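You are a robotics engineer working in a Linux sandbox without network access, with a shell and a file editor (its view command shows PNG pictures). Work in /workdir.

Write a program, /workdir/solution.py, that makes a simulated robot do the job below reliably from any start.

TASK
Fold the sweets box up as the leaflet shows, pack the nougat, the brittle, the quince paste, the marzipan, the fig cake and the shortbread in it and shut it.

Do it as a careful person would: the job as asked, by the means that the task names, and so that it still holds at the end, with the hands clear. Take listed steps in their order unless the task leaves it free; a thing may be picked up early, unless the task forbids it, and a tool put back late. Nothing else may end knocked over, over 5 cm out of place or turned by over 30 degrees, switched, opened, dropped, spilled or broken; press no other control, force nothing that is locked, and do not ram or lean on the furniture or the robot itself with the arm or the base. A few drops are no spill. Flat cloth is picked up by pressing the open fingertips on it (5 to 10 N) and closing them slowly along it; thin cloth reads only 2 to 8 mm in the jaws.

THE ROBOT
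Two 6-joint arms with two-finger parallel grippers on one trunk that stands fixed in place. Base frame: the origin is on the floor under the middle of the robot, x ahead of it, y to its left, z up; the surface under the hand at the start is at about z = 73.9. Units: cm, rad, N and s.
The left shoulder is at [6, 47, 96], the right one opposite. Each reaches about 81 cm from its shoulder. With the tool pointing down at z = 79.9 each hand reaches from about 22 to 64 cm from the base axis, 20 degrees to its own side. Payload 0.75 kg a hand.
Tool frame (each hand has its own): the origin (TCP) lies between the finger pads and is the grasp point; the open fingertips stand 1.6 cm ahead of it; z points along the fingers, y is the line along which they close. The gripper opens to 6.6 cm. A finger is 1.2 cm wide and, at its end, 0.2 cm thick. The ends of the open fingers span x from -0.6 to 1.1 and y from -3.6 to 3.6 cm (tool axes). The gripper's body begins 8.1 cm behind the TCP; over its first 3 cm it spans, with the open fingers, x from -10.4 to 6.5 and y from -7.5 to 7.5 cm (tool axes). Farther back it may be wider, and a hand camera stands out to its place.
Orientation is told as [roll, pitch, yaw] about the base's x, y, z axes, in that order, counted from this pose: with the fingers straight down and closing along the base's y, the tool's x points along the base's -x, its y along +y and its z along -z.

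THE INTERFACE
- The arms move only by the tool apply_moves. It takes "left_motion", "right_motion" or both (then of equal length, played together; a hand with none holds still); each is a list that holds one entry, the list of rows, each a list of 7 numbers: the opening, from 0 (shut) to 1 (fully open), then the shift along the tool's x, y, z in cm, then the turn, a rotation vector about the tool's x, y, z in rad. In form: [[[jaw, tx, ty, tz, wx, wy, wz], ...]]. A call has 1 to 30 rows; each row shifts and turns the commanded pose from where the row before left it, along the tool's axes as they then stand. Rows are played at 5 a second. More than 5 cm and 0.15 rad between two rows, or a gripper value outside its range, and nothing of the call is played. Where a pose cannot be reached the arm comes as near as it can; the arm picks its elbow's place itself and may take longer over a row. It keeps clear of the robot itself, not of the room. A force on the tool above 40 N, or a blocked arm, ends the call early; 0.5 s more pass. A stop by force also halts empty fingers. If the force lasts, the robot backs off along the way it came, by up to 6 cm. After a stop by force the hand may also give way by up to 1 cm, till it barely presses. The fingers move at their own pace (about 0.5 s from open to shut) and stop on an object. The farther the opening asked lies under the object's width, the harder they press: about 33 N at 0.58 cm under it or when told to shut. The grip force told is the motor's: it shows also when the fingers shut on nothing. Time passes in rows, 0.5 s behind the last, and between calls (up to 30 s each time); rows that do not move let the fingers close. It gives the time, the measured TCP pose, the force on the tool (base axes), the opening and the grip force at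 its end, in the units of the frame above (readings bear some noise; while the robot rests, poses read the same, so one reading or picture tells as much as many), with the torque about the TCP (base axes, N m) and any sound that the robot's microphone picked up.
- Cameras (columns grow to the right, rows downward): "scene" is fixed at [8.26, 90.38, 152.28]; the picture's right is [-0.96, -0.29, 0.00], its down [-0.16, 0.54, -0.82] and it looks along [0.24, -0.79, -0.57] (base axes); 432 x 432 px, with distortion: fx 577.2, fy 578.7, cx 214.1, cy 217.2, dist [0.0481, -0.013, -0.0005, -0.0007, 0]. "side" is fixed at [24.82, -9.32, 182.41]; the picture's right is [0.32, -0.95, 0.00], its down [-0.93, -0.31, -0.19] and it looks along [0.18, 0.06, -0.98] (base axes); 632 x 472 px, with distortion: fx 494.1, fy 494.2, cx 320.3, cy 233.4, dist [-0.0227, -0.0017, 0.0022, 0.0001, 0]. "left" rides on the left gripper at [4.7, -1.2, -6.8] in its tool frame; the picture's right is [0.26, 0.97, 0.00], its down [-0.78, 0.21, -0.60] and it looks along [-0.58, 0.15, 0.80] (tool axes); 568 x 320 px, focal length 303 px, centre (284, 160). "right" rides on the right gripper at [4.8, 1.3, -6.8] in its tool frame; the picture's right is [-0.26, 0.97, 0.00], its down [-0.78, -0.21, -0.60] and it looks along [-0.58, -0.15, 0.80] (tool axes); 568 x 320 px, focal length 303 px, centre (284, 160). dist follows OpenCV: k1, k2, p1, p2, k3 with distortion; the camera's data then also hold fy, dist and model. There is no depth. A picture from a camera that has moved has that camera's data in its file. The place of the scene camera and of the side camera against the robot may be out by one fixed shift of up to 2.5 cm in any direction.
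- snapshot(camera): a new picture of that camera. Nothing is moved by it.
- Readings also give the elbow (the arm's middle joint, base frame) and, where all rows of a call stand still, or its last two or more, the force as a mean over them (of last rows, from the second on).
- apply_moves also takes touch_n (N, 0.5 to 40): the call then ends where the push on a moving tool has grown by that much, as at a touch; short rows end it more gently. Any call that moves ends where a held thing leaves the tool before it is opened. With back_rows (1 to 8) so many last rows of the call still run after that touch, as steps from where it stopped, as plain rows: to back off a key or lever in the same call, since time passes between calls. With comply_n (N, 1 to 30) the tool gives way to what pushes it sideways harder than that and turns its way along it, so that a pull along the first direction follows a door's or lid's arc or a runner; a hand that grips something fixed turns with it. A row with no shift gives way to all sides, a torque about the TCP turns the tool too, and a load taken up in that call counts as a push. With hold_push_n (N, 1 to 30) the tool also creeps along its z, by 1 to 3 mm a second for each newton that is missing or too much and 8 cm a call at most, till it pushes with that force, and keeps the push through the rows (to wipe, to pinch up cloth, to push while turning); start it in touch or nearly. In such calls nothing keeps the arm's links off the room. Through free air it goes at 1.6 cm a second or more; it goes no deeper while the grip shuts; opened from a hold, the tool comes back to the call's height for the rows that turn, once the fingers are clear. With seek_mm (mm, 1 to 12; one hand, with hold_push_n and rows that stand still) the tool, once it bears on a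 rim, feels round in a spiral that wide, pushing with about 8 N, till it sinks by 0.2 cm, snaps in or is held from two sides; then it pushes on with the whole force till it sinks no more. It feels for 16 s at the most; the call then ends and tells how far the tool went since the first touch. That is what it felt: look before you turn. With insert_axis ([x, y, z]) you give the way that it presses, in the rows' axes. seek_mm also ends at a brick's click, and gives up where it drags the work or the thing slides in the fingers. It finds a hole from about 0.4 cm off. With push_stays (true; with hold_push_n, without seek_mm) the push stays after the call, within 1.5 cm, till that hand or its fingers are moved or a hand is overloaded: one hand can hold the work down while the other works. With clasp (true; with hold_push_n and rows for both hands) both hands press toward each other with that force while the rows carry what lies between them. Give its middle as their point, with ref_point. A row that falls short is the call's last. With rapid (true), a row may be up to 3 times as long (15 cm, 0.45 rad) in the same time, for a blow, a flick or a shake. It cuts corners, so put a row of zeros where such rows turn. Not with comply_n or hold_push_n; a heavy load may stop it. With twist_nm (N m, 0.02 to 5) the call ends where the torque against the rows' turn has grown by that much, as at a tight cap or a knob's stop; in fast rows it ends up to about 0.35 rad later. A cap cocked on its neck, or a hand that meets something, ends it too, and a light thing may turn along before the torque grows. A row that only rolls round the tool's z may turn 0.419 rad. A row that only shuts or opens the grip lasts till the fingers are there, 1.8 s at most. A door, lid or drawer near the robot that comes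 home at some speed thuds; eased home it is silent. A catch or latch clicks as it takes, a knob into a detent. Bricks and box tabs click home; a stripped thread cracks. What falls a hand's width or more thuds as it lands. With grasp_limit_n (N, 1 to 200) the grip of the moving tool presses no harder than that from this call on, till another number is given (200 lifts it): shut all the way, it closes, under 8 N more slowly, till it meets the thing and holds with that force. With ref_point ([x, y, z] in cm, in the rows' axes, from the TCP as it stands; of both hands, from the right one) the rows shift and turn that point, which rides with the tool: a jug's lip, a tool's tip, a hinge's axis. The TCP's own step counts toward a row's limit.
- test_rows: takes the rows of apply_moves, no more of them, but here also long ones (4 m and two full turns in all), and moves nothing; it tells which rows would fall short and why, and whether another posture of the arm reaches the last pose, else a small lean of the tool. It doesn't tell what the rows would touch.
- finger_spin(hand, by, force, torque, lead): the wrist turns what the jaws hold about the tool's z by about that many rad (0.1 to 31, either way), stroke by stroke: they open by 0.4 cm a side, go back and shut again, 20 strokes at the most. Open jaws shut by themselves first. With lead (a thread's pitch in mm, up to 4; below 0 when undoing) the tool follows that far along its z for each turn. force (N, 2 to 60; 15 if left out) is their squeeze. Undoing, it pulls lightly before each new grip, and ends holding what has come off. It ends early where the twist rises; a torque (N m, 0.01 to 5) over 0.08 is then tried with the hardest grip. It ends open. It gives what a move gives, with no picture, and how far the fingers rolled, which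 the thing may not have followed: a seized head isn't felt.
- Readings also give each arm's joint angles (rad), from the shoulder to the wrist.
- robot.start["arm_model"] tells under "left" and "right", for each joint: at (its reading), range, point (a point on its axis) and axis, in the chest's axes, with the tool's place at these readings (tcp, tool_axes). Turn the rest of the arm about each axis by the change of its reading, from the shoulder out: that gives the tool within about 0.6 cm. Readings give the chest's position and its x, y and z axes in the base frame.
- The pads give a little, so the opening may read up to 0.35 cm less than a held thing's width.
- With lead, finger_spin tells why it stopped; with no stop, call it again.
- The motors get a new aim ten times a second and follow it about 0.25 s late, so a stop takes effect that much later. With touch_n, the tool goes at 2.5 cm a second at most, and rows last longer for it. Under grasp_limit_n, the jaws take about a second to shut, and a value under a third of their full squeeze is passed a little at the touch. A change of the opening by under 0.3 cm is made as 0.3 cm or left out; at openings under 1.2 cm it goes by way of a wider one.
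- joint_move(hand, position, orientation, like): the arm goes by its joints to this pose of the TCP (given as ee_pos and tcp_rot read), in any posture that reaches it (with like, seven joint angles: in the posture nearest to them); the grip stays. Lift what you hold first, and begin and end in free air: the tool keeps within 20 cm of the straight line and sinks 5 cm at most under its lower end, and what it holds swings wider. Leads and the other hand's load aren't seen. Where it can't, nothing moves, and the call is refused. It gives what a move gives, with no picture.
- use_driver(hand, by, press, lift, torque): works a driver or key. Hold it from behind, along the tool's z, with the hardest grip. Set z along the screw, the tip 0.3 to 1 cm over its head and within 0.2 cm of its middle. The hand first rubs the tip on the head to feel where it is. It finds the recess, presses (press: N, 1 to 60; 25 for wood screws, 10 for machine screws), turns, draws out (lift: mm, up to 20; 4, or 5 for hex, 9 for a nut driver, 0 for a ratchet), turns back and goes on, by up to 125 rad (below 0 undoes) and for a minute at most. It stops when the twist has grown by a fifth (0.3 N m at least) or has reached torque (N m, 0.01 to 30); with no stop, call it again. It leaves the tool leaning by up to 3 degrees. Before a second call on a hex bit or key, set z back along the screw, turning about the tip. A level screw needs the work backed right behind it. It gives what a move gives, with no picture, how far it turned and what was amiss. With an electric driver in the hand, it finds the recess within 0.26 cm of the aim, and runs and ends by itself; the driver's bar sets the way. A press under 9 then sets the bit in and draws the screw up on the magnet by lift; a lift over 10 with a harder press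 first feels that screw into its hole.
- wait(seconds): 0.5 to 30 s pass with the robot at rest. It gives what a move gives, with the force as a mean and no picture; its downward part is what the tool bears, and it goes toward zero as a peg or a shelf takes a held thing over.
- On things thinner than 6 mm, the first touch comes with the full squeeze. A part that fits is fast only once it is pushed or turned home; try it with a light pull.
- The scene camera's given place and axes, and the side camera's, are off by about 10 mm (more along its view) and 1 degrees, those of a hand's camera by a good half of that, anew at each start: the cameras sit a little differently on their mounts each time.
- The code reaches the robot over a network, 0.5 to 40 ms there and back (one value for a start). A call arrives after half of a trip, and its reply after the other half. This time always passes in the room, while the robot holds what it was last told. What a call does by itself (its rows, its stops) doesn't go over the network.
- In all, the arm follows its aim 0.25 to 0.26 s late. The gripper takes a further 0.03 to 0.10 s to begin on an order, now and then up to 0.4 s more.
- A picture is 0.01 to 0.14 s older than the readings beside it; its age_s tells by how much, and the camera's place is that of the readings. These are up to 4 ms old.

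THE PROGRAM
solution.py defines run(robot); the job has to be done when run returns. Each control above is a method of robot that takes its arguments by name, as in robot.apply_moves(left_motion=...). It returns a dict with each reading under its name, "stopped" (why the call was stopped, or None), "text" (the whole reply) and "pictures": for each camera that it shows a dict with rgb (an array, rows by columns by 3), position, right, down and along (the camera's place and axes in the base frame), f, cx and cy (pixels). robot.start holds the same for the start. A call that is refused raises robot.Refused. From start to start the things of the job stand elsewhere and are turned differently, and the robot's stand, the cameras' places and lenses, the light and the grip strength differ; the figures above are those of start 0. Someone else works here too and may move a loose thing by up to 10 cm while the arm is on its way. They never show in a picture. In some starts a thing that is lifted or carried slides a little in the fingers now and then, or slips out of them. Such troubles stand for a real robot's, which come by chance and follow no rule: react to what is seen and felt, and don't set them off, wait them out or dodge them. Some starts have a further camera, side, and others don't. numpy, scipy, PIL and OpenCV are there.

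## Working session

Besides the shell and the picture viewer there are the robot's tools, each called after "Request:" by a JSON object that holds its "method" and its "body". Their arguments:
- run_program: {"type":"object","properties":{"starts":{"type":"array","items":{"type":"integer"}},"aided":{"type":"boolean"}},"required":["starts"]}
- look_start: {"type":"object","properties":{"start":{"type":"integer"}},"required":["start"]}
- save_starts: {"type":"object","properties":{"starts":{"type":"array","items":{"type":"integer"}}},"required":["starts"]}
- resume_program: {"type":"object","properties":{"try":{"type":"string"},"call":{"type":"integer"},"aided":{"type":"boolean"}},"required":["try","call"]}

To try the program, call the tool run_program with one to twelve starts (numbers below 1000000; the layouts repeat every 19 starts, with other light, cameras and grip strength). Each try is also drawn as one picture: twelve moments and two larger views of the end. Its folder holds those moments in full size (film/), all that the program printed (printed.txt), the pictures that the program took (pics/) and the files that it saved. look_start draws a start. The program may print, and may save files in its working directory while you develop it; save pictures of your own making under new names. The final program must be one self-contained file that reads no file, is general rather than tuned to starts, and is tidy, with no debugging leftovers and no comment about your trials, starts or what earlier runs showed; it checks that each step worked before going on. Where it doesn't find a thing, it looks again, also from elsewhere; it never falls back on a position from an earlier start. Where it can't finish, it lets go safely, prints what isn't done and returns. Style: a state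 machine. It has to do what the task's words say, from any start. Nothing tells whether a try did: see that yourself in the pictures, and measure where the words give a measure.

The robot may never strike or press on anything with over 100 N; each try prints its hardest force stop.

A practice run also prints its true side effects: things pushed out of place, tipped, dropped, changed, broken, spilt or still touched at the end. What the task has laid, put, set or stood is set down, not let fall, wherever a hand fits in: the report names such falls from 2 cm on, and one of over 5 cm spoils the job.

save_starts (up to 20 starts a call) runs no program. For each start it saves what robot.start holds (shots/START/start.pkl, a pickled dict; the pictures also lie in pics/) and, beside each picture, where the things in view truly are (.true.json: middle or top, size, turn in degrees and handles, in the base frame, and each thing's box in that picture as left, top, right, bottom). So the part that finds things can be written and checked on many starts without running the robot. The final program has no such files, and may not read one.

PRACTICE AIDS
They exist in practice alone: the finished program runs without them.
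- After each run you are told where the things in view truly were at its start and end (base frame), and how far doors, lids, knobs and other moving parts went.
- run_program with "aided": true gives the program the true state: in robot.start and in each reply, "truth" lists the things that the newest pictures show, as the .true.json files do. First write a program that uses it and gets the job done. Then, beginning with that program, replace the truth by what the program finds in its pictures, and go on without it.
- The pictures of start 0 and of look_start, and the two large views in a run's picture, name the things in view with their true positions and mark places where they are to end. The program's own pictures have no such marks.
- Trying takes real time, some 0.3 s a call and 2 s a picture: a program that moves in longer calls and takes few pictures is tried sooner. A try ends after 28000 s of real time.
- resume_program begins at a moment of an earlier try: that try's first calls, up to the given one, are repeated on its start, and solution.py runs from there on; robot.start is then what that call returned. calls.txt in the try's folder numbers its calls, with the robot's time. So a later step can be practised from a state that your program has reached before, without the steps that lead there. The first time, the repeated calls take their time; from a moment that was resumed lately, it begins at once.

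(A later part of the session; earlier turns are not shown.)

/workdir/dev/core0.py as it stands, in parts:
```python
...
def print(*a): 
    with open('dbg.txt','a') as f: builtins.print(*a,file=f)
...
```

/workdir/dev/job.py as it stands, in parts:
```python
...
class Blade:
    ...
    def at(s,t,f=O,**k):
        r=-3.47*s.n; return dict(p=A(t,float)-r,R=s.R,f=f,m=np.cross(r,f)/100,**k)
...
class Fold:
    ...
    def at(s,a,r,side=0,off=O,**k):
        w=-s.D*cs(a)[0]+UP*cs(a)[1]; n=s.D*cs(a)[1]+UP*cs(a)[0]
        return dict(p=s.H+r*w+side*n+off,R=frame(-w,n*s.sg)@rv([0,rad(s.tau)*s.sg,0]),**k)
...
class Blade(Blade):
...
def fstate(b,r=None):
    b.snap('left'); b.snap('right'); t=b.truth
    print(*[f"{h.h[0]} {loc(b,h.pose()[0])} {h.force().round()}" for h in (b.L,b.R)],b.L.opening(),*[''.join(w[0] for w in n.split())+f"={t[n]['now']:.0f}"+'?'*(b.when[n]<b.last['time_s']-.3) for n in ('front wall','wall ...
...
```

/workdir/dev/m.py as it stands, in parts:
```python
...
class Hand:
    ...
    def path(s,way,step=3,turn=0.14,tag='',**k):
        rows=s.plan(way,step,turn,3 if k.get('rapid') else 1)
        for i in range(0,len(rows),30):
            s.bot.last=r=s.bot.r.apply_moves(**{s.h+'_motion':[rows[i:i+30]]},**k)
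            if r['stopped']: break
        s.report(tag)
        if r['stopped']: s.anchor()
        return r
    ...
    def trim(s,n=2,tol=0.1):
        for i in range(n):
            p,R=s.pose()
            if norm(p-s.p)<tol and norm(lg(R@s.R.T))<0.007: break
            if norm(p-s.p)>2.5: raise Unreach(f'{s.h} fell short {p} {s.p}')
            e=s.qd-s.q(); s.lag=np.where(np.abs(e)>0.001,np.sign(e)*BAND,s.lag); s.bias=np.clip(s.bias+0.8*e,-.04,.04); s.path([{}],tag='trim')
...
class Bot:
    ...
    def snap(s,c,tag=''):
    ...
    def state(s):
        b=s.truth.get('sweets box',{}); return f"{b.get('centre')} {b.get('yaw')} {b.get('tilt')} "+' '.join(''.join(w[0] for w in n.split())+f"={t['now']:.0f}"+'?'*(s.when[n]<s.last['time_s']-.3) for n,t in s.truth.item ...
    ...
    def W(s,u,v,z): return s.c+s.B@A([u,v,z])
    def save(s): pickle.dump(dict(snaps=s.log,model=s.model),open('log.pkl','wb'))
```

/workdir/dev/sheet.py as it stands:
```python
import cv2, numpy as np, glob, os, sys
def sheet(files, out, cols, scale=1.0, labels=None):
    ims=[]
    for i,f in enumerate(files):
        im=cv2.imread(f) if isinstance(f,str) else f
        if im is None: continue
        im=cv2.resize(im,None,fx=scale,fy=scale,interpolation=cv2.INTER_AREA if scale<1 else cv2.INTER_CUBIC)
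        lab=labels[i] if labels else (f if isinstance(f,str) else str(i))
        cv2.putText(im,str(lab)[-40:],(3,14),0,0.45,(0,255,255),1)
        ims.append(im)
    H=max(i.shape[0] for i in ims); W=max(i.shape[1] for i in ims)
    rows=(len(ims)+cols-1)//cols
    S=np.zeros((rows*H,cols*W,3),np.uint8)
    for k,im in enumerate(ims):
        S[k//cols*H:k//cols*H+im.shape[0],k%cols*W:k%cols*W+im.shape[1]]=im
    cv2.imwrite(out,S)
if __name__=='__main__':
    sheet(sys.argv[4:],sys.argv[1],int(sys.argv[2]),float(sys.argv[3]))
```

View /workdir/runs/069_start17/film.png

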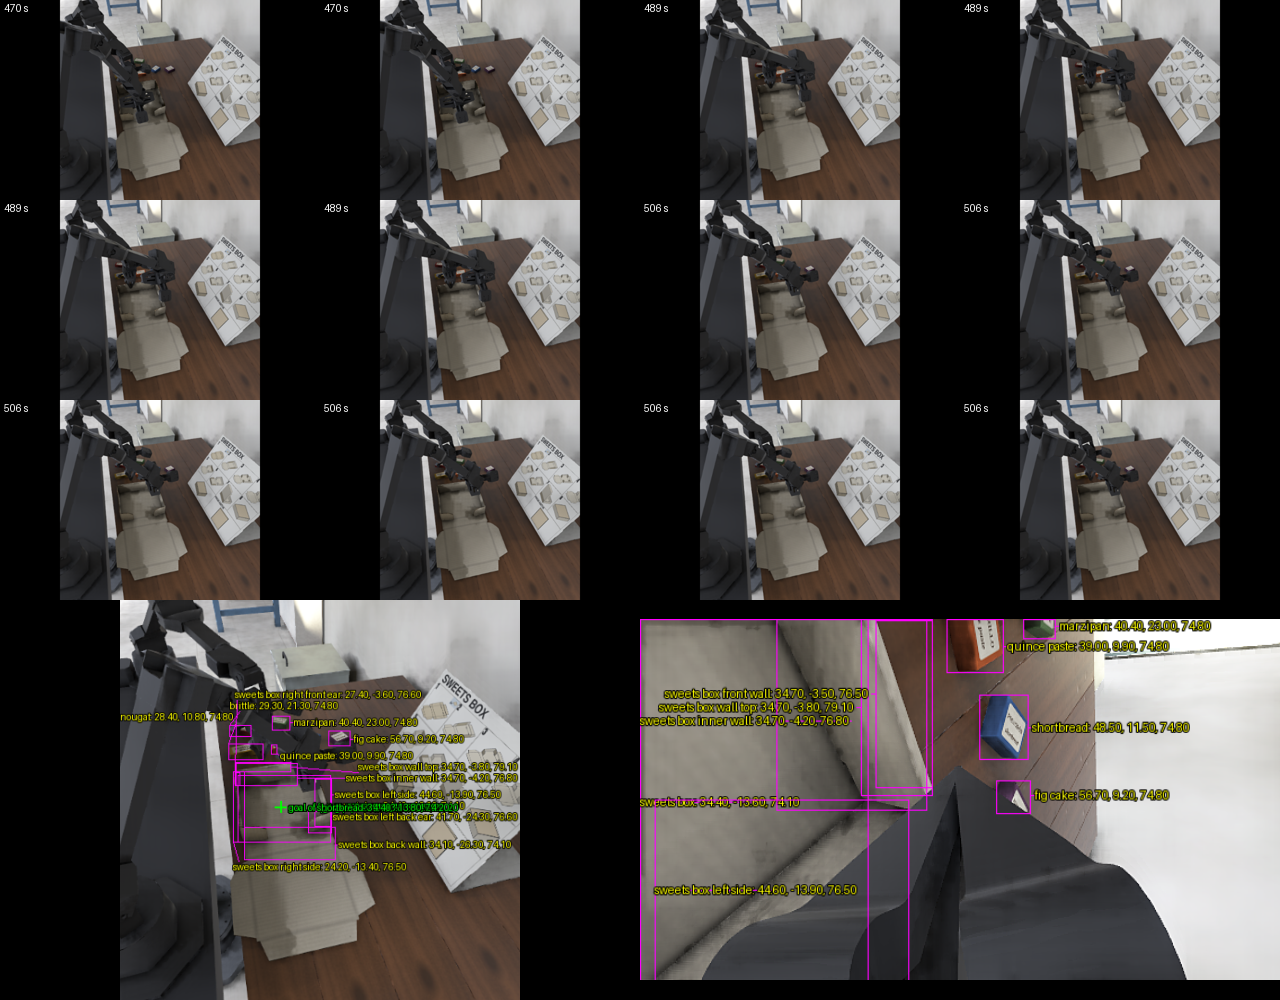

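```bash
cd /workdir; ls runs/069_start17; tail -40 runs/069_start17/calls.txt | cut -c1-220; cat runs/069_start17/dbg.txt | cut -c1-200 | grep -v snap; cat dev/show.py
```

```text
calls.txt
dbg.txt
film
film.png
log.pkl
pics
printed.txt
solution.py
439 484.9 s snapshot
440 486.0 s apply_moves
441 486.1 s snapshot
442 486.1 s snapshot
443 487.2 s apply_moves
444 487.3 s snapshot
445 487.3 s snapshot
446 489.5 s apply_moves
447 489.5 s snapshot
448 489.5 s snapshot
449 491.9 s joint_move
450 492.8 s apply_moves
451 493.5 s apply_moves
452 494.3 s apply_moves
453 495.8 s apply_moves
454 495.9 s snapshot
455 495.9 s snapshot
456 497.0 s apply_moves
457 497.1 s snapshot
458 497.1 s snapshot
459 498.2 s apply_moves
460 498.3 s snapshot
461 498.3 s snapshot
462 499.5 s apply_moves
463 499.5 s snapshot
464 499.5 s snapshot
465 500.7 s apply_moves
466 500.7 s snapshot
467 500.7 s snapshot
468 502.1 s apply_moves
469 502.1 s snapshot
470 502.1 s snapshot
471 503.9 s apply_moves
472 503.9 s snapshot
473 504.0 s snapshot
474 505.9 s apply_moves
475 506.0 s snapshot
476 506.0 s snapshot
477 506.0 s snapshot
478 506.1 s snapshot
x [-1.  0.  0.]
491.9 r jump [40.2 -5.8 82.1] e [-0.3 -0.4 -1.1] [-1.   1.  -0.2] F [1. 0. 2.] 7 j 0.0 19.9
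492.8 r  [40.3 -2.8 79.9] e [-0.2 -0.4 -1.2] [-0.8  1.  -0.2] F [-3. -4.  3.] 8 j 0.0 19.4
493.5 r trim [40.4 -2.8 79.9] e [-0.1 -0.4 -1.1] [-0.9  0.7 -0.1] F [-0. -2. -6.] 7 j 0.0 19.1
494.3 r trim [40.4 -2.1 81.3] e [-0.1  0.3  0.3] [0.2 0.4 0.1] F [ 2.  1. -4.] 6 j 0.0 19.9
495.8 r  [40.7 -2.7 79.5] e [ 0.2 -0.3  0.3] [-0.6 -1.1  0.9] F [ 0. -3.  3.] 6 j 0.0 19.7
497.0 r  [40.7 -3.  79. ] e [ 0.2 -0.6 -0.2] [-2.3 -1.5  1.4] F [ 3.  2. 13.] 7 j 0.0 18.8
498.2 r  [40.7 -3.1 79. ] e [ 0.2 -0.7 -0.3] [-4.2 -1.9  1.9] F [ 6.  4. 26.] 4 j 0.0 18.9
499.5 r  [40.7 -3.2 78.9] e [ 0.2 -0.8 -0.3] [-5.4 -2.2  2.4] F [ 8. 10. 35.] 2 j 0.0 19.2
500.7 l  [31.4 -4.1 76.1] e [ 0.2  0.  -0.4] [-0.5 -0.1  3.8] F [-3.  1.  4.] 34 j 1.38 2.3
502.1 l  [31.4 -4.1 76.1] e [ 0.2 -0.  -0.4] [-0.5 -0.1  3.8] F [-7.  8. -1.] 34 j 0.93 24.4
503.9 r  [40.3 -7.  83.6] e [-0.2  0.4  0.4] [ 0.4 -0.   0.2] F [ 4.  3. -3.] 5 j 0.0 19.8
505.9 l  [31.7 -3.4 82.4] e [ 0.5  0.7 -1.5] [1.4 0.3 0.8] F [ 1. -1. -3.] -4 j 3.95 0.0
import pickle,cv2,numpy as np,sys,glob,os
sys.path.insert(0,'/workdir/dev')
from sheet import sheet
# usage: show.py run|- cols scale idx[:x0,y0,x1,y1] ...
run=sys.argv[1]
run=max(glob.glob('/workdir/runs/*'),key=os.path.getmtime) if run=='-' else '/workdir/runs/'+run
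L=pickle.load(open(run+'/log.pkl','rb'))['snaps']; ims=[];labs=[]
for a in sys.argv[4:]:
    k,*c=a.split(':'); s=L[int(k)]; im=s['pic']['rgb'][:,:,::-1]
    if c: x0,y0,x1,y1=map(int,c[0].split(',')); im=im[y0:y1,x0:x1]
    ims.append((255*(im/255.)**0.75).astype(np.uint8)); labs.append(f"{k} {s['cam']} {s['tag']}")
sheet(ims,'/workdir/view/a.png',int(sys.argv[2]),float(sys.argv[3]),labs)
```

```bash
cd /workdir; grep -ihE "sound|heard|thud|click|microph" runs/*/dbg.txt runs/*/printed.txt | cut -c1-250 | sed 's/.*\(sound\|heard\)/\1/' | sort | uniq -c | sort -rn | head; python3 -c "
import pickle
L=pickle.load(open('runs/069_start17/log.pkl','rb'))['snaps']
print(L[-1]['read'].keys())
for s in L[8:14]:
  print(s['cam'],s['read'].get('sound'),{k:(v['centre'],v.get('now')) for k,v in s['truth'].items() if k in('wall top','inner wall','front wall','sweets box')})
print(L[-1]['truth'].get('inner wall'),L[-1]['truth'].get('sweets box'))
"; ls start0 start0/pics
```

```text
dict_keys(['stopped', 'time_s', 'left_ee_pos', 'left_tcp_rot', 'left_force', 'left_torque', 'left_opening', 'left_finger_force', 'left_joint angles', 'left_elbow', 'right_ee_pos', 'right_tcp_rot', 'right_force', 'right_torque', 'right_opening', 'right_finger_force', 'right_joint angles', 'right_elbow', "left joints allow a turn about the tool's z of", 'chest position', 'chest axes', 'truth'])
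left None {'sweets box': ([34.5, -13.9, 74.0], None), 'wall top': ([34.6, -4.1, 79.1], 66.5), 'inner wall': ([34.6, -4.4, 76.8], 113.4), 'front wall': ([34.6, -3.7, 76.5], 90.5)}
right None {'sweets box': ([34.5, -13.9, 74.0], None), 'wall top': ([34.6, -4.1, 79.1], 66.6), 'inner wall': ([34.6, -4.4, 76.8], 113.3), 'front wall': ([34.6, -3.7, 76.5], 90.5)}
left None {'sweets box': ([34.5, -13.9, 74.0], None), 'inner wall': ([34.6, -4.4, 76.7], 102.3), 'front wall': ([34.6, -3.8, 76.5], 90.6), 'wall top': ([34.6, -4.2, 79.0], 77.8)}
right None {'sweets box': ([34.5, -13.9, 74.0], None), 'inner wall': ([34.6, -4.4, 76.7], 102.3), 'front wall': ([34.6, -3.8, 76.5], 90.6), 'wall top': ([34.6, -4.2, 79.0], 77.8)}
left None {'sweets box': ([34.3, -13.8, 74.0], None), 'inner wall': ([34.6, -4.3, 76.7], 102.4), 'wall top': ([34.6, -4.1, 79.0], 78.0), 'front wall': ([34.6, -3.7, 76.5], 90.5)}
right None {'sweets box': ([34.3, -13.8, 74.0], None), 'inner wall': ([34.6, -4.3, 76.7], 102.4), 'wall top': ([34.6, -4.1, 79.0], 78.0), 'front wall': ([34.6, -3.7, 76.5], 90.5)}
{'name': 'sweets box inner wall', 'centre': [34.7, -4.2, 76.8], 'handles': [[34.7, -4.2, 75.1]], 'moves': 'turns', 'axis': [1.0, -0.03, 0.0], 'pivot': [34.7, -4.1, 79.2], 'now': 107.2, 'shut_open': [90.0, 0.0]} {'name': 'sweets box', 'centre': [34.4, -13.6, 74.1], 'size': [20.3, 20.3, 0.3], 'yaw': 179.0, 'tilt': 0, 'foot_top_z': [73.9, 74.2]}
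start0:
pics

start0/pics:
000_left.json
000_left.png
000_right.json
000_right.png
000_scene.json
000_scene.png
000_side.json
000_side.png
```

```bash
cd /workdir; cat > solution.py <<'E'
import sys,time; sys.path.insert(0,'/workdir/dev')
from job import *
def run(robot):
    b=Bot(robot,17); b.snap('scene'); b.snap('right'); h=b.L; R=b.R; V=b.B[:,1]; U=b.B[:,0]
    try:
        R.path([dict(p=R.p+[0,-12,5])])
        K=Blade(h,-V,56,0); t=b.W(-1,8.7,5.25)
        h.path([dict(p=h.p+[0,4,4],jaw=0)]); h.path([K.at(t+2*UP)]); h.trim(); fstate(b,h.path([K.at(t,n=3),K.at(t,-4*UP,n=2)]))
        for P in (12,20,27):
            r=h.path([K.at(t,-P*UP,n=3)]); fstate(b,r)
        print(r['text'])
        fstate(b,h.path([K.at(t,n=3),K.at(t+4*UP+3*V)]))
    except (Unreach,robot.Refused) as e: print('FAIL',e)
    finally: b.snap('scene'); b.snap('right'); print(b.state()); b.save()
E
python3 dev/fake.py 069_start17 2>&1 | tail -5
```

```text
l [-2.8 12.2 -1.2] [ 1. -1. -3.] r [ 5.7 -5.4 15.2] [ 4.  3. -4.] 0.19 fw=90 wt=72 iw=107 rs=88 ls=88 rfe=90 lfe=90 ['']

l [-1.1 11.7  9.8] [ 1. -1. -3.] r [ 5.7 -5.4 15.2] [ 4.  3. -4.] 0.19 fw=90 wt=72 iw=107 rs=88 ls=88 rfe=90 lfe=90 ['']
[34.4, -13.6, 74.1] 179.0 0 wt=72 iw=107 fw=90 rfe=90 ls=88 rs=88 lbe=77 lfe=90 rbe=81
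sim s 10.800000000000068
```

Request:
{"method": "resume_program", "body": {"try": "069_start17", "call": 478, "aided": true}}

```text
start 17: the program ran to its end; ended at 520 s after 24 calls; force stops 0; side effects: none; picture: runs/070_start17/film.png
truly, at the start (base frame, cm): sweets box middle [41.2, -15.1, 74.0], turned -179.0 degrees; nougat middle [28.4, 10.8, 74.8], turned 5.0 degrees; sweets box inside top [41.2, -15.3, 74.2], turned -179.0 degrees; brittle middle [29.3, 21.3, 74.8], turned -24.0 degrees; quince paste middle [39.0, 9.9, 74.8], turned -4.0 degrees; marzipan middle [40.4, 23.0, 74.8], turned -30.0 degrees; fig cake middle [56.7, 9.2, 74.8], turned 20.0 degrees; shortbread middle [48.5, 11.5, 74.8], turned 36.0 degrees; sweets box inner wall middle [40.9, 3.0, 74.0], turned to 0.0 degrees (shut 90.0, open 0.0); sweets box right side middle [28.6, -15.4, 74.0], turned to 0.0 degrees (shut 90.0, open 0.0); sweets box wall top middle [40.9, 0.3, 74.0], turned to -0.0 degrees (shut 90.0, open 0.0); sweets box right front ear middle [28.4, -2.6, 74.0], turned to -0.0 degrees (shut 90.0, open 0.0); sweets box front wall middle [41.0, -2.5, 74.0], turned to -0.0 degrees (shut 90.0, open 0.0); sweets box right back ear middle [28.8, -27.9, 74.0], turned to 0.0 degrees (shut 90.0, open 0.0); sweets box back wall middle [41.4, -27.8, 74.0], turned to -0.0 degrees (shut 90.0, open 0.0); sweets box left side middle [53.8, -14.9, 74.0], turned to 0.0 degrees (shut 90.0, open 0.0)
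truly, at the end (base frame, cm): sweets box middle [34.3, -13.3, 74.1], turned 179.0 degrees; nougat middle [28.4, 10.8, 74.8], turned 5.0 degrees; sweets box inside top [34.3, -13.5, 74.2], turned 179.0 degrees; brittle middle [29.3, 21.3, 74.8], turned -24.0 degrees; quince paste middle [39.0, 9.9, 74.8], turned -4.0 degrees; marzipan middle [40.4, 23.0, 74.8], turned -30.0 degrees; fig cake middle [56.7, 9.2, 74.8], turned 20.0 degrees; shortbread middle [48.5, 11.5, 74.8], turned 36.0 degrees; sweets box wall top middle [34.5, -3.4, 78.9], turned to 90.9 degrees (shut 90.0, open 0.0); sweets box front wall middle [34.5, -3.1, 76.5], turned to 89.4 degrees (shut 90.0, open 0.0); sweets box inner wall middle [34.5, -3.8, 76.5], turned to 88.3 degrees (shut 90.0, open 0.0); sweets box left front ear middle [41.8, -3.6, 76.5], turned to 89.6 degrees (shut 90.0, open 0.0); sweets box left back ear middle [41.6, -23.9, 76.5], turned to 77.2 degrees (shut 90.0, open 0.0); sweets box left side middle [44.5, -13.5, 76.5], turned to 89.4 degrees (shut 90.0, open 0.0); sweets box right side middle [24.1, -13.1, 76.5], turned to 89.4 degrees (shut 90.0, open 0.0); sweets box back wall middle [34.0, -25.9, 74.1], turned to -0.0 degrees (shut 90.0, open 0.0)
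truly, parts that move: sweets box inner wall turns from 90 (shut) to 0 (open) degrees: 0 at the start, 0 to 120 on the way, 88.3 at the end; sweets box right side turns from 90 (shut) to 0 (open) degrees: 0 at the start, 0 to 89.4 on the way, 89.4 at the end; sweets box wall top turns from 90 (shut) to 0 (open) degrees: -0 at the start, -0 to 91.9 on the way, 90.9 at the end; sweets box right front ear turns from 90 (shut) to 0 (open) degrees: -0 at the start, -0 to 90.2 on the way, 89.6 at the end; sweets box front wall turns from 90 (shut) to 0 (open) degrees: -0 at the start, -0 to 90.6 on the way, 89.4 at the end; sweets box right back ear turns from 90 (shut) to 0 (open) degrees: 0 at the start, 0 to 81.2 on the way, 81.1 at the end; sweets box back wall turns from 90 (shut) to 0 (open) degrees: -0 at the start, -0.1 to -0 on the way, -0 at the end; sweets box left side turns from 90 (shut) to 0 (open) degrees: 0 at the start, 0 to 89.4 on the way, 89.4 at the end
l [-0.9  8.7  5.5] [-3.  3.  9.] r [ 5.6 -5.3 15.4] [ 3.  1. -2.] 0.0 fw=90 wt=72 iw=107 rs=88 ls=88 rfe=90 lfe=90 []
l [-0.9  8.8  5.4] [ 0. -2. 17.] r [ 5.6 -5.3 15.4] [ 2.  1. -3.] 0.0 fw=90 wt=76 iw=102 rs=89 ls=89 rfe=90 lfe=90 []
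l [-1.1  8.7  5.4] [ 0. -3. 28.] r [ 5.7 -5.3 15.4] [ 2.  1. -3.] 0.0 fw=89 wt=82 iw=97 rs=89 ls=89 rfe=90 lfe=90 ['heard: click, click']
l [-1.1  8.8  5.3] [ 1. -4. 38.] r [ 5.7 -5.3 15.4] [ 2.  1. -2.] 0.0 fw=90 wt=92 iw=89 rs=89 ls=89 rfe=90 lfe=90 []
time_s: 517.8
left_ee_pos: [33.61, -3.07, 79.8]
left_tcp_rot: [-0.869, -0.114, -0.068]
left_force: [0.7, -3.7, 38.2]
left_torque: [-0.54, 0.55, 0.27]
left_opening: 0.0
left_finger_force: 19.6
left_joint angles: [0.906, 0.709, 0.0, 1.698, 1.632, 0.476, -0.661]
left_elbow: [20.79, 28.1, 114.9]
right_ee_pos: [40.47, -20.51, 90.37]
right_tcp_rot: [1.037, -0.028, 0.016]
right_force: [1.7, 0.6, -2.3]
right_torque: [-0.04, -0.05, -0.11]
right_opening: 0.0
right_finger_force: 19.5
right_joint angles: [0.264, 0.328, 0.0, 2.066, 1.356, 1.018, -0.723]
right_elbow: [20.8, -43.0, 122.48]
left joints allow a turn about the tool's z of: [2.269, -3.665]
chest position: [-0.03, -0.01, 96.0]
chest axes: [[1.0, 0.0, 0.0004], [0.0, 1.0, 0.0001], [-0.0004, -0.0001, 1.0]]
l [-0.8 11.4  8.9] [ 3. -5. -4.] r [ 5.7 -5.7 15.4] [ 2.  1. -2.] 0.0 fw=89 wt=91 iw=88 rs=89 ls=89 rfe=90 lfe=90 []
[34.3, -13.3, 74.1] 179.0 0 wt=91 iw=88 fw=89 rfe=90 ls=89 rs=89 lbe=77 lfe=90
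```

```bash
cd /workdir; cat dev/blankfit.py | head -60; cat dev/probe.py dev/fake.py; cat /tmp/t3.py; tail -2 runs/070_start17/calls.txt
```

```text
import pickle,cv2,numpy as np,sys
sys.path.insert(0,'/workdir/dev')
from core0 import Rof,rv,lg,A,unit,Rz,Arm,IDX
from scipy.optimize import least_squares
from scipy.ndimage import map_coordinates
from sheet import sheet
np.set_printoptions(precision=2,suppress=True,linewidth=200)
mounts=pickle.load(open('/workdir/dev/mounts.pkl','rb'))
# half outline (u>0), card on the left when walking along; each row: start, end
SEG=A([[0,20.3,4.0,20.3],[4.2,20.65,7.2,20.65],[7.6,20.3,9.85,20.3],[9.85,20.3,9.85,15.9],
 [10.5,15.75,13.9,15.75],[13.9,15.75,14.9,13.9],[14.9,13.9,14.9,10.1],[15.05,9.8,15.05,-9.8],[14.9,-10.1,14.9,-13.5],[14.9,-13.5,13.9,-15.4],[13.9,-15.4,10.5,-15.4],
 [10.2,-15.8,11.6,-16.6],[11.6,-16.6,13.0,-18.4],[13.0,-18.4,13.8,-20.3],[13.8,-20.5,13.8,-32.3],[13.8,-32.3,9.9,-33.7],[9.2,-34.6,8.1,-38.5],[8.1,-38.5,0,-38.5],
 [7.5,9.3,4.0,9.3],[4.0,9.75,7.5,9.75],[10.2,15.0,10.2,10.2],[10.5,10.2,10.5,15.0],[10.1,-10.2,10.1,-15.0],[10.5,-15.0,10.5,-10.2]])
SEG[18]=[4.0,9.3,7.5,9.3]; SEG[19]=[7.5,9.75,4.0,9.75]
def samples(SEG,step=0.5):
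    out=[]
    for k,s in enumerate(SEG):
        L=np.hypot(*(s[2:]-s[:2])); n=max(2,int(L/step))
        for t in (np.arange(n)+.5)/n:
            for sg in(1,-1): out.append((k,t,sg))
    return A(out)
SM=samples(SEG); K=SM[:,0].astype(int)
def pts(SEG):
    s=SEG[K]; p=s[:,:2]+SM[:,1:2]*(s[:,2:]-s[:,:2]); d=s[:,2:]-s[:,:2]; n=np.c_[-d[:,1],d[:,0]]/np.linalg.norm(d,axis=1)[:,None]
    m=np.c_[SM[:,2],np.ones(len(SM))]
    return np.c_[p*m,0*K],np.c_[n*m,0*K]
def proj(pos,R,P,f=303.4):
    q=(P-pos)@R.T; return q[:,:2]/np.maximum(q[:,2:],.5)*f+[283.5,159.5]
def fmask(mt,o):
    M=np.zeros((320,568),np.uint8)
    for sg in(-1,1):
        V=A([[-.5,0,1.6],[.5,0,1.6],[.5,.17,1.6],[-3,.6,-5.5],[1.9,3.4,-5.5],[2.4,0.5,-5.5],[-3,3.4,-5.5],[2,2,-3],[2.8,3.4,-4.5]]); V[:,1]=sg*(V[:,1]+o/2)
        cv2.fillConvexPoly(M,cv2.convexHull(proj(*mt,V).astype(np.int32)),1)
    return cv2.dilate(M,np.ones((7,7)))
def search(im,M,pos,R,P,N,rng):
    uv=proj(pos,R,P); T=np.cross(N,[0,0,1]); t=proj(pos,R,P+T*.1)-uv; n=np.c_[t[:,1],-t[:,0]]; n/=np.linalg.norm(n,axis=1)[:,None]+1e-9
    n*=np.sign(((proj(pos,R,P+N*.1)-uv)*n).sum(1))[:,None]
    ts=np.arange(-rng,rng+.1,.5); X=uv[:,None]+ts[None,:,None]*n[:,None]
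    pr=map_coordinates(im,[X[...,1],X[...,0]],order=1,mode='nearest'); bad=map_coordinates(M,[X[...,1],X[...,0]],order=0,cval=1)
    g=-np.gradient(pr,axis=1)*(bad==0); i=np.argmax(g[:,1:-1]*(1-0.3*np.abs(ts[1:-1])/rng),1)+1; r=np.arange(len(P))
    off=0.5*(g[r,i-1]-g[r,i+1])/(g[r,i-1]-2*g[r,i]+g[r,i+1]-1e-6)
    ok=(g[r,i]>3)&(bad[:,len(ts)//2]==0)&(((P-pos)@R[2])>3)
    return ok,uv+(ts[i]+.5*np.clip(off,-1,1))[:,None]*n,n
V=[]
for run in ('005_start17','005_start14','005_start1'):
    D=pickle.load(open(f'/workdir/runs/{run}/log.pkl','rb')); T={k:t for s in D['snaps'] for k,t in s['truth'].items()}
    c=A(T['sweets box']['centre']); d=A(T['sweets box inner wall']['centre'])-T['sweets box lid flap']['centre']; yaw=np.arctan2(-d[0],d[1]); c[2]=74.2; B=Rz(yaw)
    for s in D['snaps']:
        if s['tag']!='cal': continue
        h=s['cam']; mt=mounts[run+h]; Rt=Rof(s['read'][h+'_tcp_rot']); pt=A(s['read'][h+'_ee_pos'])
        im=cv2.GaussianBlur(s['pic']['rgb'].astype(np.float32)[:,:,1],(0,0),0.8)
        V.append(dict(run=run,h=h,s=s,mt=mt,im=im,M=fmask(mt,6.6),pos=B.T@(pt+Rt@mt[0]-c),R=mt[1]@Rt.T@B,B=B,c=c,model=D['model'][h],tip=B.T@(pt-c)))
def cam(v,x): Q=rv(x[3:]); return v['tip']+Q@(v['pos']-v['tip'])+x[:3],v['R']@Q.T
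def fit(v,x,ranges,P,N):
    for rng in ranges:
        ok,obs,n=search(v['im'],v['M'],*cam(v,x),P,N,rng)
        if rng>6: ok&=K<18
        f=lambda x:np.r_[((proj(*cam(v,x),P[ok])-obs[ok])*n[ok]).sum(1),x/A([.7,.7,.7,.06,.06,.06])*max(1,rng/4)]
        sol=least_squares(f,x,loss='cauchy',f_scale=max(.5,rng/6),max_nfev=8); x=sol.x
    v.update(x=x,ok=ok,obs=obs,n=n,r=sol.fun[:-6]); return (np.abs(sol.fun[:-6])<1.5).sum()
"""offline reach test of an op over box poses"""
import sys,pickle,io,contextlib; sys.path.insert(0,'/workdir/dev')
import m; m.dbg=lambda *a:None
from job import *
import job; job.dbg=m.dbg
class PH(Hand):
    def q(s): return getattr(s,'qd',None) if hasattr(s,'qd') else Hand.q(s)
    def row(s,qc,big): s.rec(s.qd); return []
    def rec(s,q,jump=False):
        b=s.bot; p,R=s.at(q); lim=deg(np.minimum(q-s.arm.rng[:,0],s.arm.rng[:,1]-q)); k=int(lim.argmin())
        def low(n,v,tag=''):
            if v<b.worst.get(n,(1e9,))[0]: b.worst[n]=(round(float(v),1),b.stage+s.h[0]+tag)
        low('lim',lim[k],str(k))
        if not jump and hasattr(s,'ql'): low('spin',-deg(abs(q[3]-s.ql[3])))
        s.ql=q; P=A([p+R@[x,y,z] for x,y in ((-10.4,-2.5),(-10.4,2.5),(6.5,-2.5),(6.5,2.5),(-2,7.5),(2,7.5),(-2,-7.5),(2,-7.5)) for z in (-9.7,-12.7)]+[p-21.6*R[:,2]+[-4,0,-4]])
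        low('plat',np.maximum(P[:,0]-18,P[:,2]-83).min()); low('table',P[:,2].min()-TZ); low('leaf',(59+.35*(P[:,2]-TZ)-P[:,0]).min()); low('rad',norm((p-21.6*R[:,2]-s.arm.pt[1])[:2]))
    def path(s,way,step=3,turn=0.14,tag='',**k): s.plan(way,step,turn); return dict(stopped=None,text='')
    def trim(s,*a,**k): pass
    def jump(s,p,R,**_):
        q,e=s.posture(p,R)
        if e>.1: raise Unreach(f'jump {s.h}')
        s.qd=q; s.p,s.R,s.f,s.m=A(p,float),R,np.zeros(3),np.zeros(3); s.rec(q,True)
S=pickle.load(open('/workdir/shots/17/start.pkl','rb'))
class PB(Bot):
    def __init__(s,c,yaw):
        s.r=s; s.last=S; s.model=S['arm_model']; s.worst={}; s.stage=''; s.L=PH(s,'left',[0]*6); s.R=PH(s,'right',[0]*6); s.c=A([*c,TZ]); s.B=Rz(rad(yaw)); s.val=50; s.seen={}
    def wait(s,seconds): return s.last
    def snap(s,*a): pass
    def state(s): return ''
    def ang(s,*a): return s.val
    def both(s,wl,wr,**k): s.L.plan(wl); s.R.plan(wr); return dict(stopped=None,text='')
def _one(a):
    b=PB(a[:2],a[2])
    try:
        with contextlib.redirect_stdout(io.StringIO()): _op(b)
    except Unreach as e: return a,'FAIL '+b.stage+' '+str(e)[:5]
    return a,' '.join(f'{k}={v[0]:g}({v[1]})' for k,v in b.worst.items() if k in _keys)
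def grid(op,xs,ys,yaws,keys=('lim','spin','plat')):
    global _op,_keys; _op=op; _keys=keys
    from multiprocessing import Pool
    with Pool() as P:
        for a,r in P.map(_one,[(x,y,w) for x in xs for y in ys for w in yaws]): print(a,r)
"""Kinematic stand-in for the robot: catches python errors and unreachable poses before a real run.
usage: python3 dev/fake.py RUN  (starts from the last snapshot of that run)"""
import sys,pickle,os; sys.path.insert(0,'/workdir/dev')
from m import *
class Fake:
    class Refused(Exception): pass
    def __init__(s,run,k=-1):
        L=pickle.load(open(f'/workdir/runs/{run}/log.pkl','rb')); s.r=dict(L['snaps'][k]['read']); s.T={}
        for x in L['snaps'][:k]+[L['snaps'][k]]: s.T.update(x['truth'])
        s.pic=L['snaps'][k]['pic']; s.arm={h:Arm(L['model'][h]) for h in('left','right')}; s.q={h:A(s.r[h+'_joint angles'])[IDX] for h in s.arm}; s.start=s.out(); s.worst={}
    def out(s):
        for h,a in s.arm.items():
            p,R,_=a.fk(s.q[h]); s.r[h+'_ee_pos']=list(p); s.r[h+'_tcp_rot']=list(Rot.from_matrix(R@R0).as_euler('xyz')); s.r[h+'_joint angles']=list(np.insert(s.q[h],2,0))
        return dict(s.r,stopped=None,text='',pictures={c:s.pic for c in('left','right','scene','side')},truth=list(s.T.values()))
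    def apply_moves(s,left_motion=None,right_motion=None,**k):
        for h,mo in(('left',left_motion),('right',right_motion)):
            if not mo: continue
            assert 1<=len(mo[0])<=30; p,R,_=s.arm[h].fk(s.q[h])
            for r in mo[0]: p=p+R@r[1:4]; R=R@rv(r[4:]); s.q[h],e=s.arm[h].ik(p,R,s.q[h]); s.r[h+'_opening']=round(max(.19,r[0]*6.6),2)
        s.r['time_s']+=.5+.2*len((left_motion or right_motion)[0]); return s.out()
    def joint_move(s,hand,position,orientation,like):
        s.q[hand]=A(like)[IDX]; s.r['time_s']+=3; return s.out()
    def wait(s,seconds): s.r['time_s']+=seconds; return s.out()
    def snapshot(s,camera): return s.out()
if __name__=='__main__':
    import runpy; os.makedirs('/tmp/fake',exist_ok=True); os.chdir('/tmp/fake'); open('dbg.txt','w')
    Hand.trim=lambda s,*a,**k:None
    f=Fake(sys.argv[1],int(sys.argv[2]) if sys.argv[2:] else -1); t=f.r['time_s']; runpy.run_path('/workdir/solution.py')['run'](f); print('sim s',f.r['time_s']-t)
import sys; sys.path.insert(0,'/workdir/dev')
from probe import *
def op(sd):
  def f(b):
    b.stage='pin'; t=lpin(b,sd*7,18.5); b.stage='lift'; lift_ear(b,sd,t); b.stage='span'; spanner(b,sd,51); b.stage='over'; overfold(b,sd,23,51); b.stage='turn'; turn_ear(b,sd,1,90)
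  return f
grid(op(1),(32,35,38),(-25,-28),(5,12,19,26))
grid(op(-1),(40,42),(-25,),(0,6,12))
501 519.5 s snapshot
502 519.5 s snapshot
```

```bash
cd /workdir; grep -h -E "rolled|creased" runs/06*/printed.txt | cut -c1-200; grep -h -E "overfold|turn " runs/06[0-6]*/printed.txt runs/05[7-9]*/printed.txt | cut -c1-420; cat runs/*/dbg.txt | grep -oE " [a-z]+=1[3-9][0-9]" | sort | uniq -c | sort -k2 | awk '{printf "%s:%s ",$2,$1}'
```

```text
rolled 0.19 [-3. -3.  5.] [37.8, -27.2, 74.1] -179.0 0 rbe=81 rs=79 iw=131 lbe=77? ls=79 rfe=83 wt=9 fw=2 lfe=81
creased [34.0, -13.4, 74.1] 180.0 0 rbe=81 rs=79 iw=74 lbe=77? ls=79 rfe=83 wt=1 fw=22 lfe=81
turn (0.19, -17.1) (0.22, 154.4, 86.6) [43.7, -20.8, 74.1] -175.0 0 rfe=83 rs=80 lfe=81 ls=81 rbe=81
overfold ('grip', 0.21, 19, 48.2, 23.4) ('over', 0.21, 13, -0.7, 131.2) ('regrip', 0.19, -5, -1.2, 79.0) ('over', 0.22, 15, 0.0, 137.2) ('press', 0.22, 6, -0.1, 136.3) ('held', 0.22, 3, -0.5, 136.1) ('back', 0.19, -3, -1.3, 89.2) ('regrip', 0.19, 3, -0.9, 88.8) ('turn', 0.22, -3, 153.3, 87.5) [41.6, -24.3, 74.1] -172.0 0 rs=80 rfe=-1 rbe=83
turn (0.19, 0.4) (0.21, 154.4, 79.3) [41.2, -24.5, 74.1] -174.0 0 rs=79 rfe=83 rbe=83 lfe=1
overfold ('grip', 0.19, 5, 51.9, 2.4) ('over', 0.21, 9, 0.3, 130.6) ('regrip', 0.19, 0, -0.6, 78.9) ('over', 0.5, 19, -1.5, 124.9) ('press', 0.61, 6, -0.4, 122.5) ('held', 0.59, 6, -0.6, 122.8) ('back', 0.19, 0, 0.2, 90.4) ('regrip', 0.35, 7, -4.5, 80.6) ('turn', 0.19, 2, 151.4, 90.2) [37.0, -23.5, 74.1] -171.0 0 rs=80? rfe=83 rbe=83? ls=69 lbe=76
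overfold (0.19, 58.1, 53.8) (0.19, -11.1, 87.5) (0.26, 0.2, 136.2, 15, None) (0.19, -0.7, 87.4) (0.46, 142.0, 79.6) [40.8, -21.9, 74.1] 179.0 0 ls=81 lbe=78 fw=-1 lfe=-1 rfe=1
turn (0.19, 0.6) (0.34, 150.2, 82.4) [35.3, -24.5, 74.1] -170.0 0 lbe=78 ls=81 lfe=82
overfold (0.19, 50.3, 29.6) (0.21, -13.0, 86.9) (0.27, 0.2, 134.8, 13, None) (0.19, -0.0, 87.3) (0.35, 149.8, 80.7) [43.6, -21.0, 74.1] -175.0 0 fw=-1 rfe=-20 lbe=78 ls=81 lfe=81 rs=80 rbe=82
turn (0.0, -17.9) (0.0, -17.9, 80.0) [43.7, -20.9, 74.1] -175.0 0 rfe=-18 lbe=78 ls=81 lfe=81 rs=80 rbe=81
iw=131:1 lbe=142:2 lbe=151:2 lfe=150:2 ls=130:1 ls=131:1 ls=136:2 rbe=150:2 rbe=153:2 rfe=141:1 rfe=148:1 rfe=149:1 rfe=150:2 rfe=154:4 rfe=167:3 rs=131:2 rs=135:2 rs=136:4 rs=137:2 wt=140:3 
```

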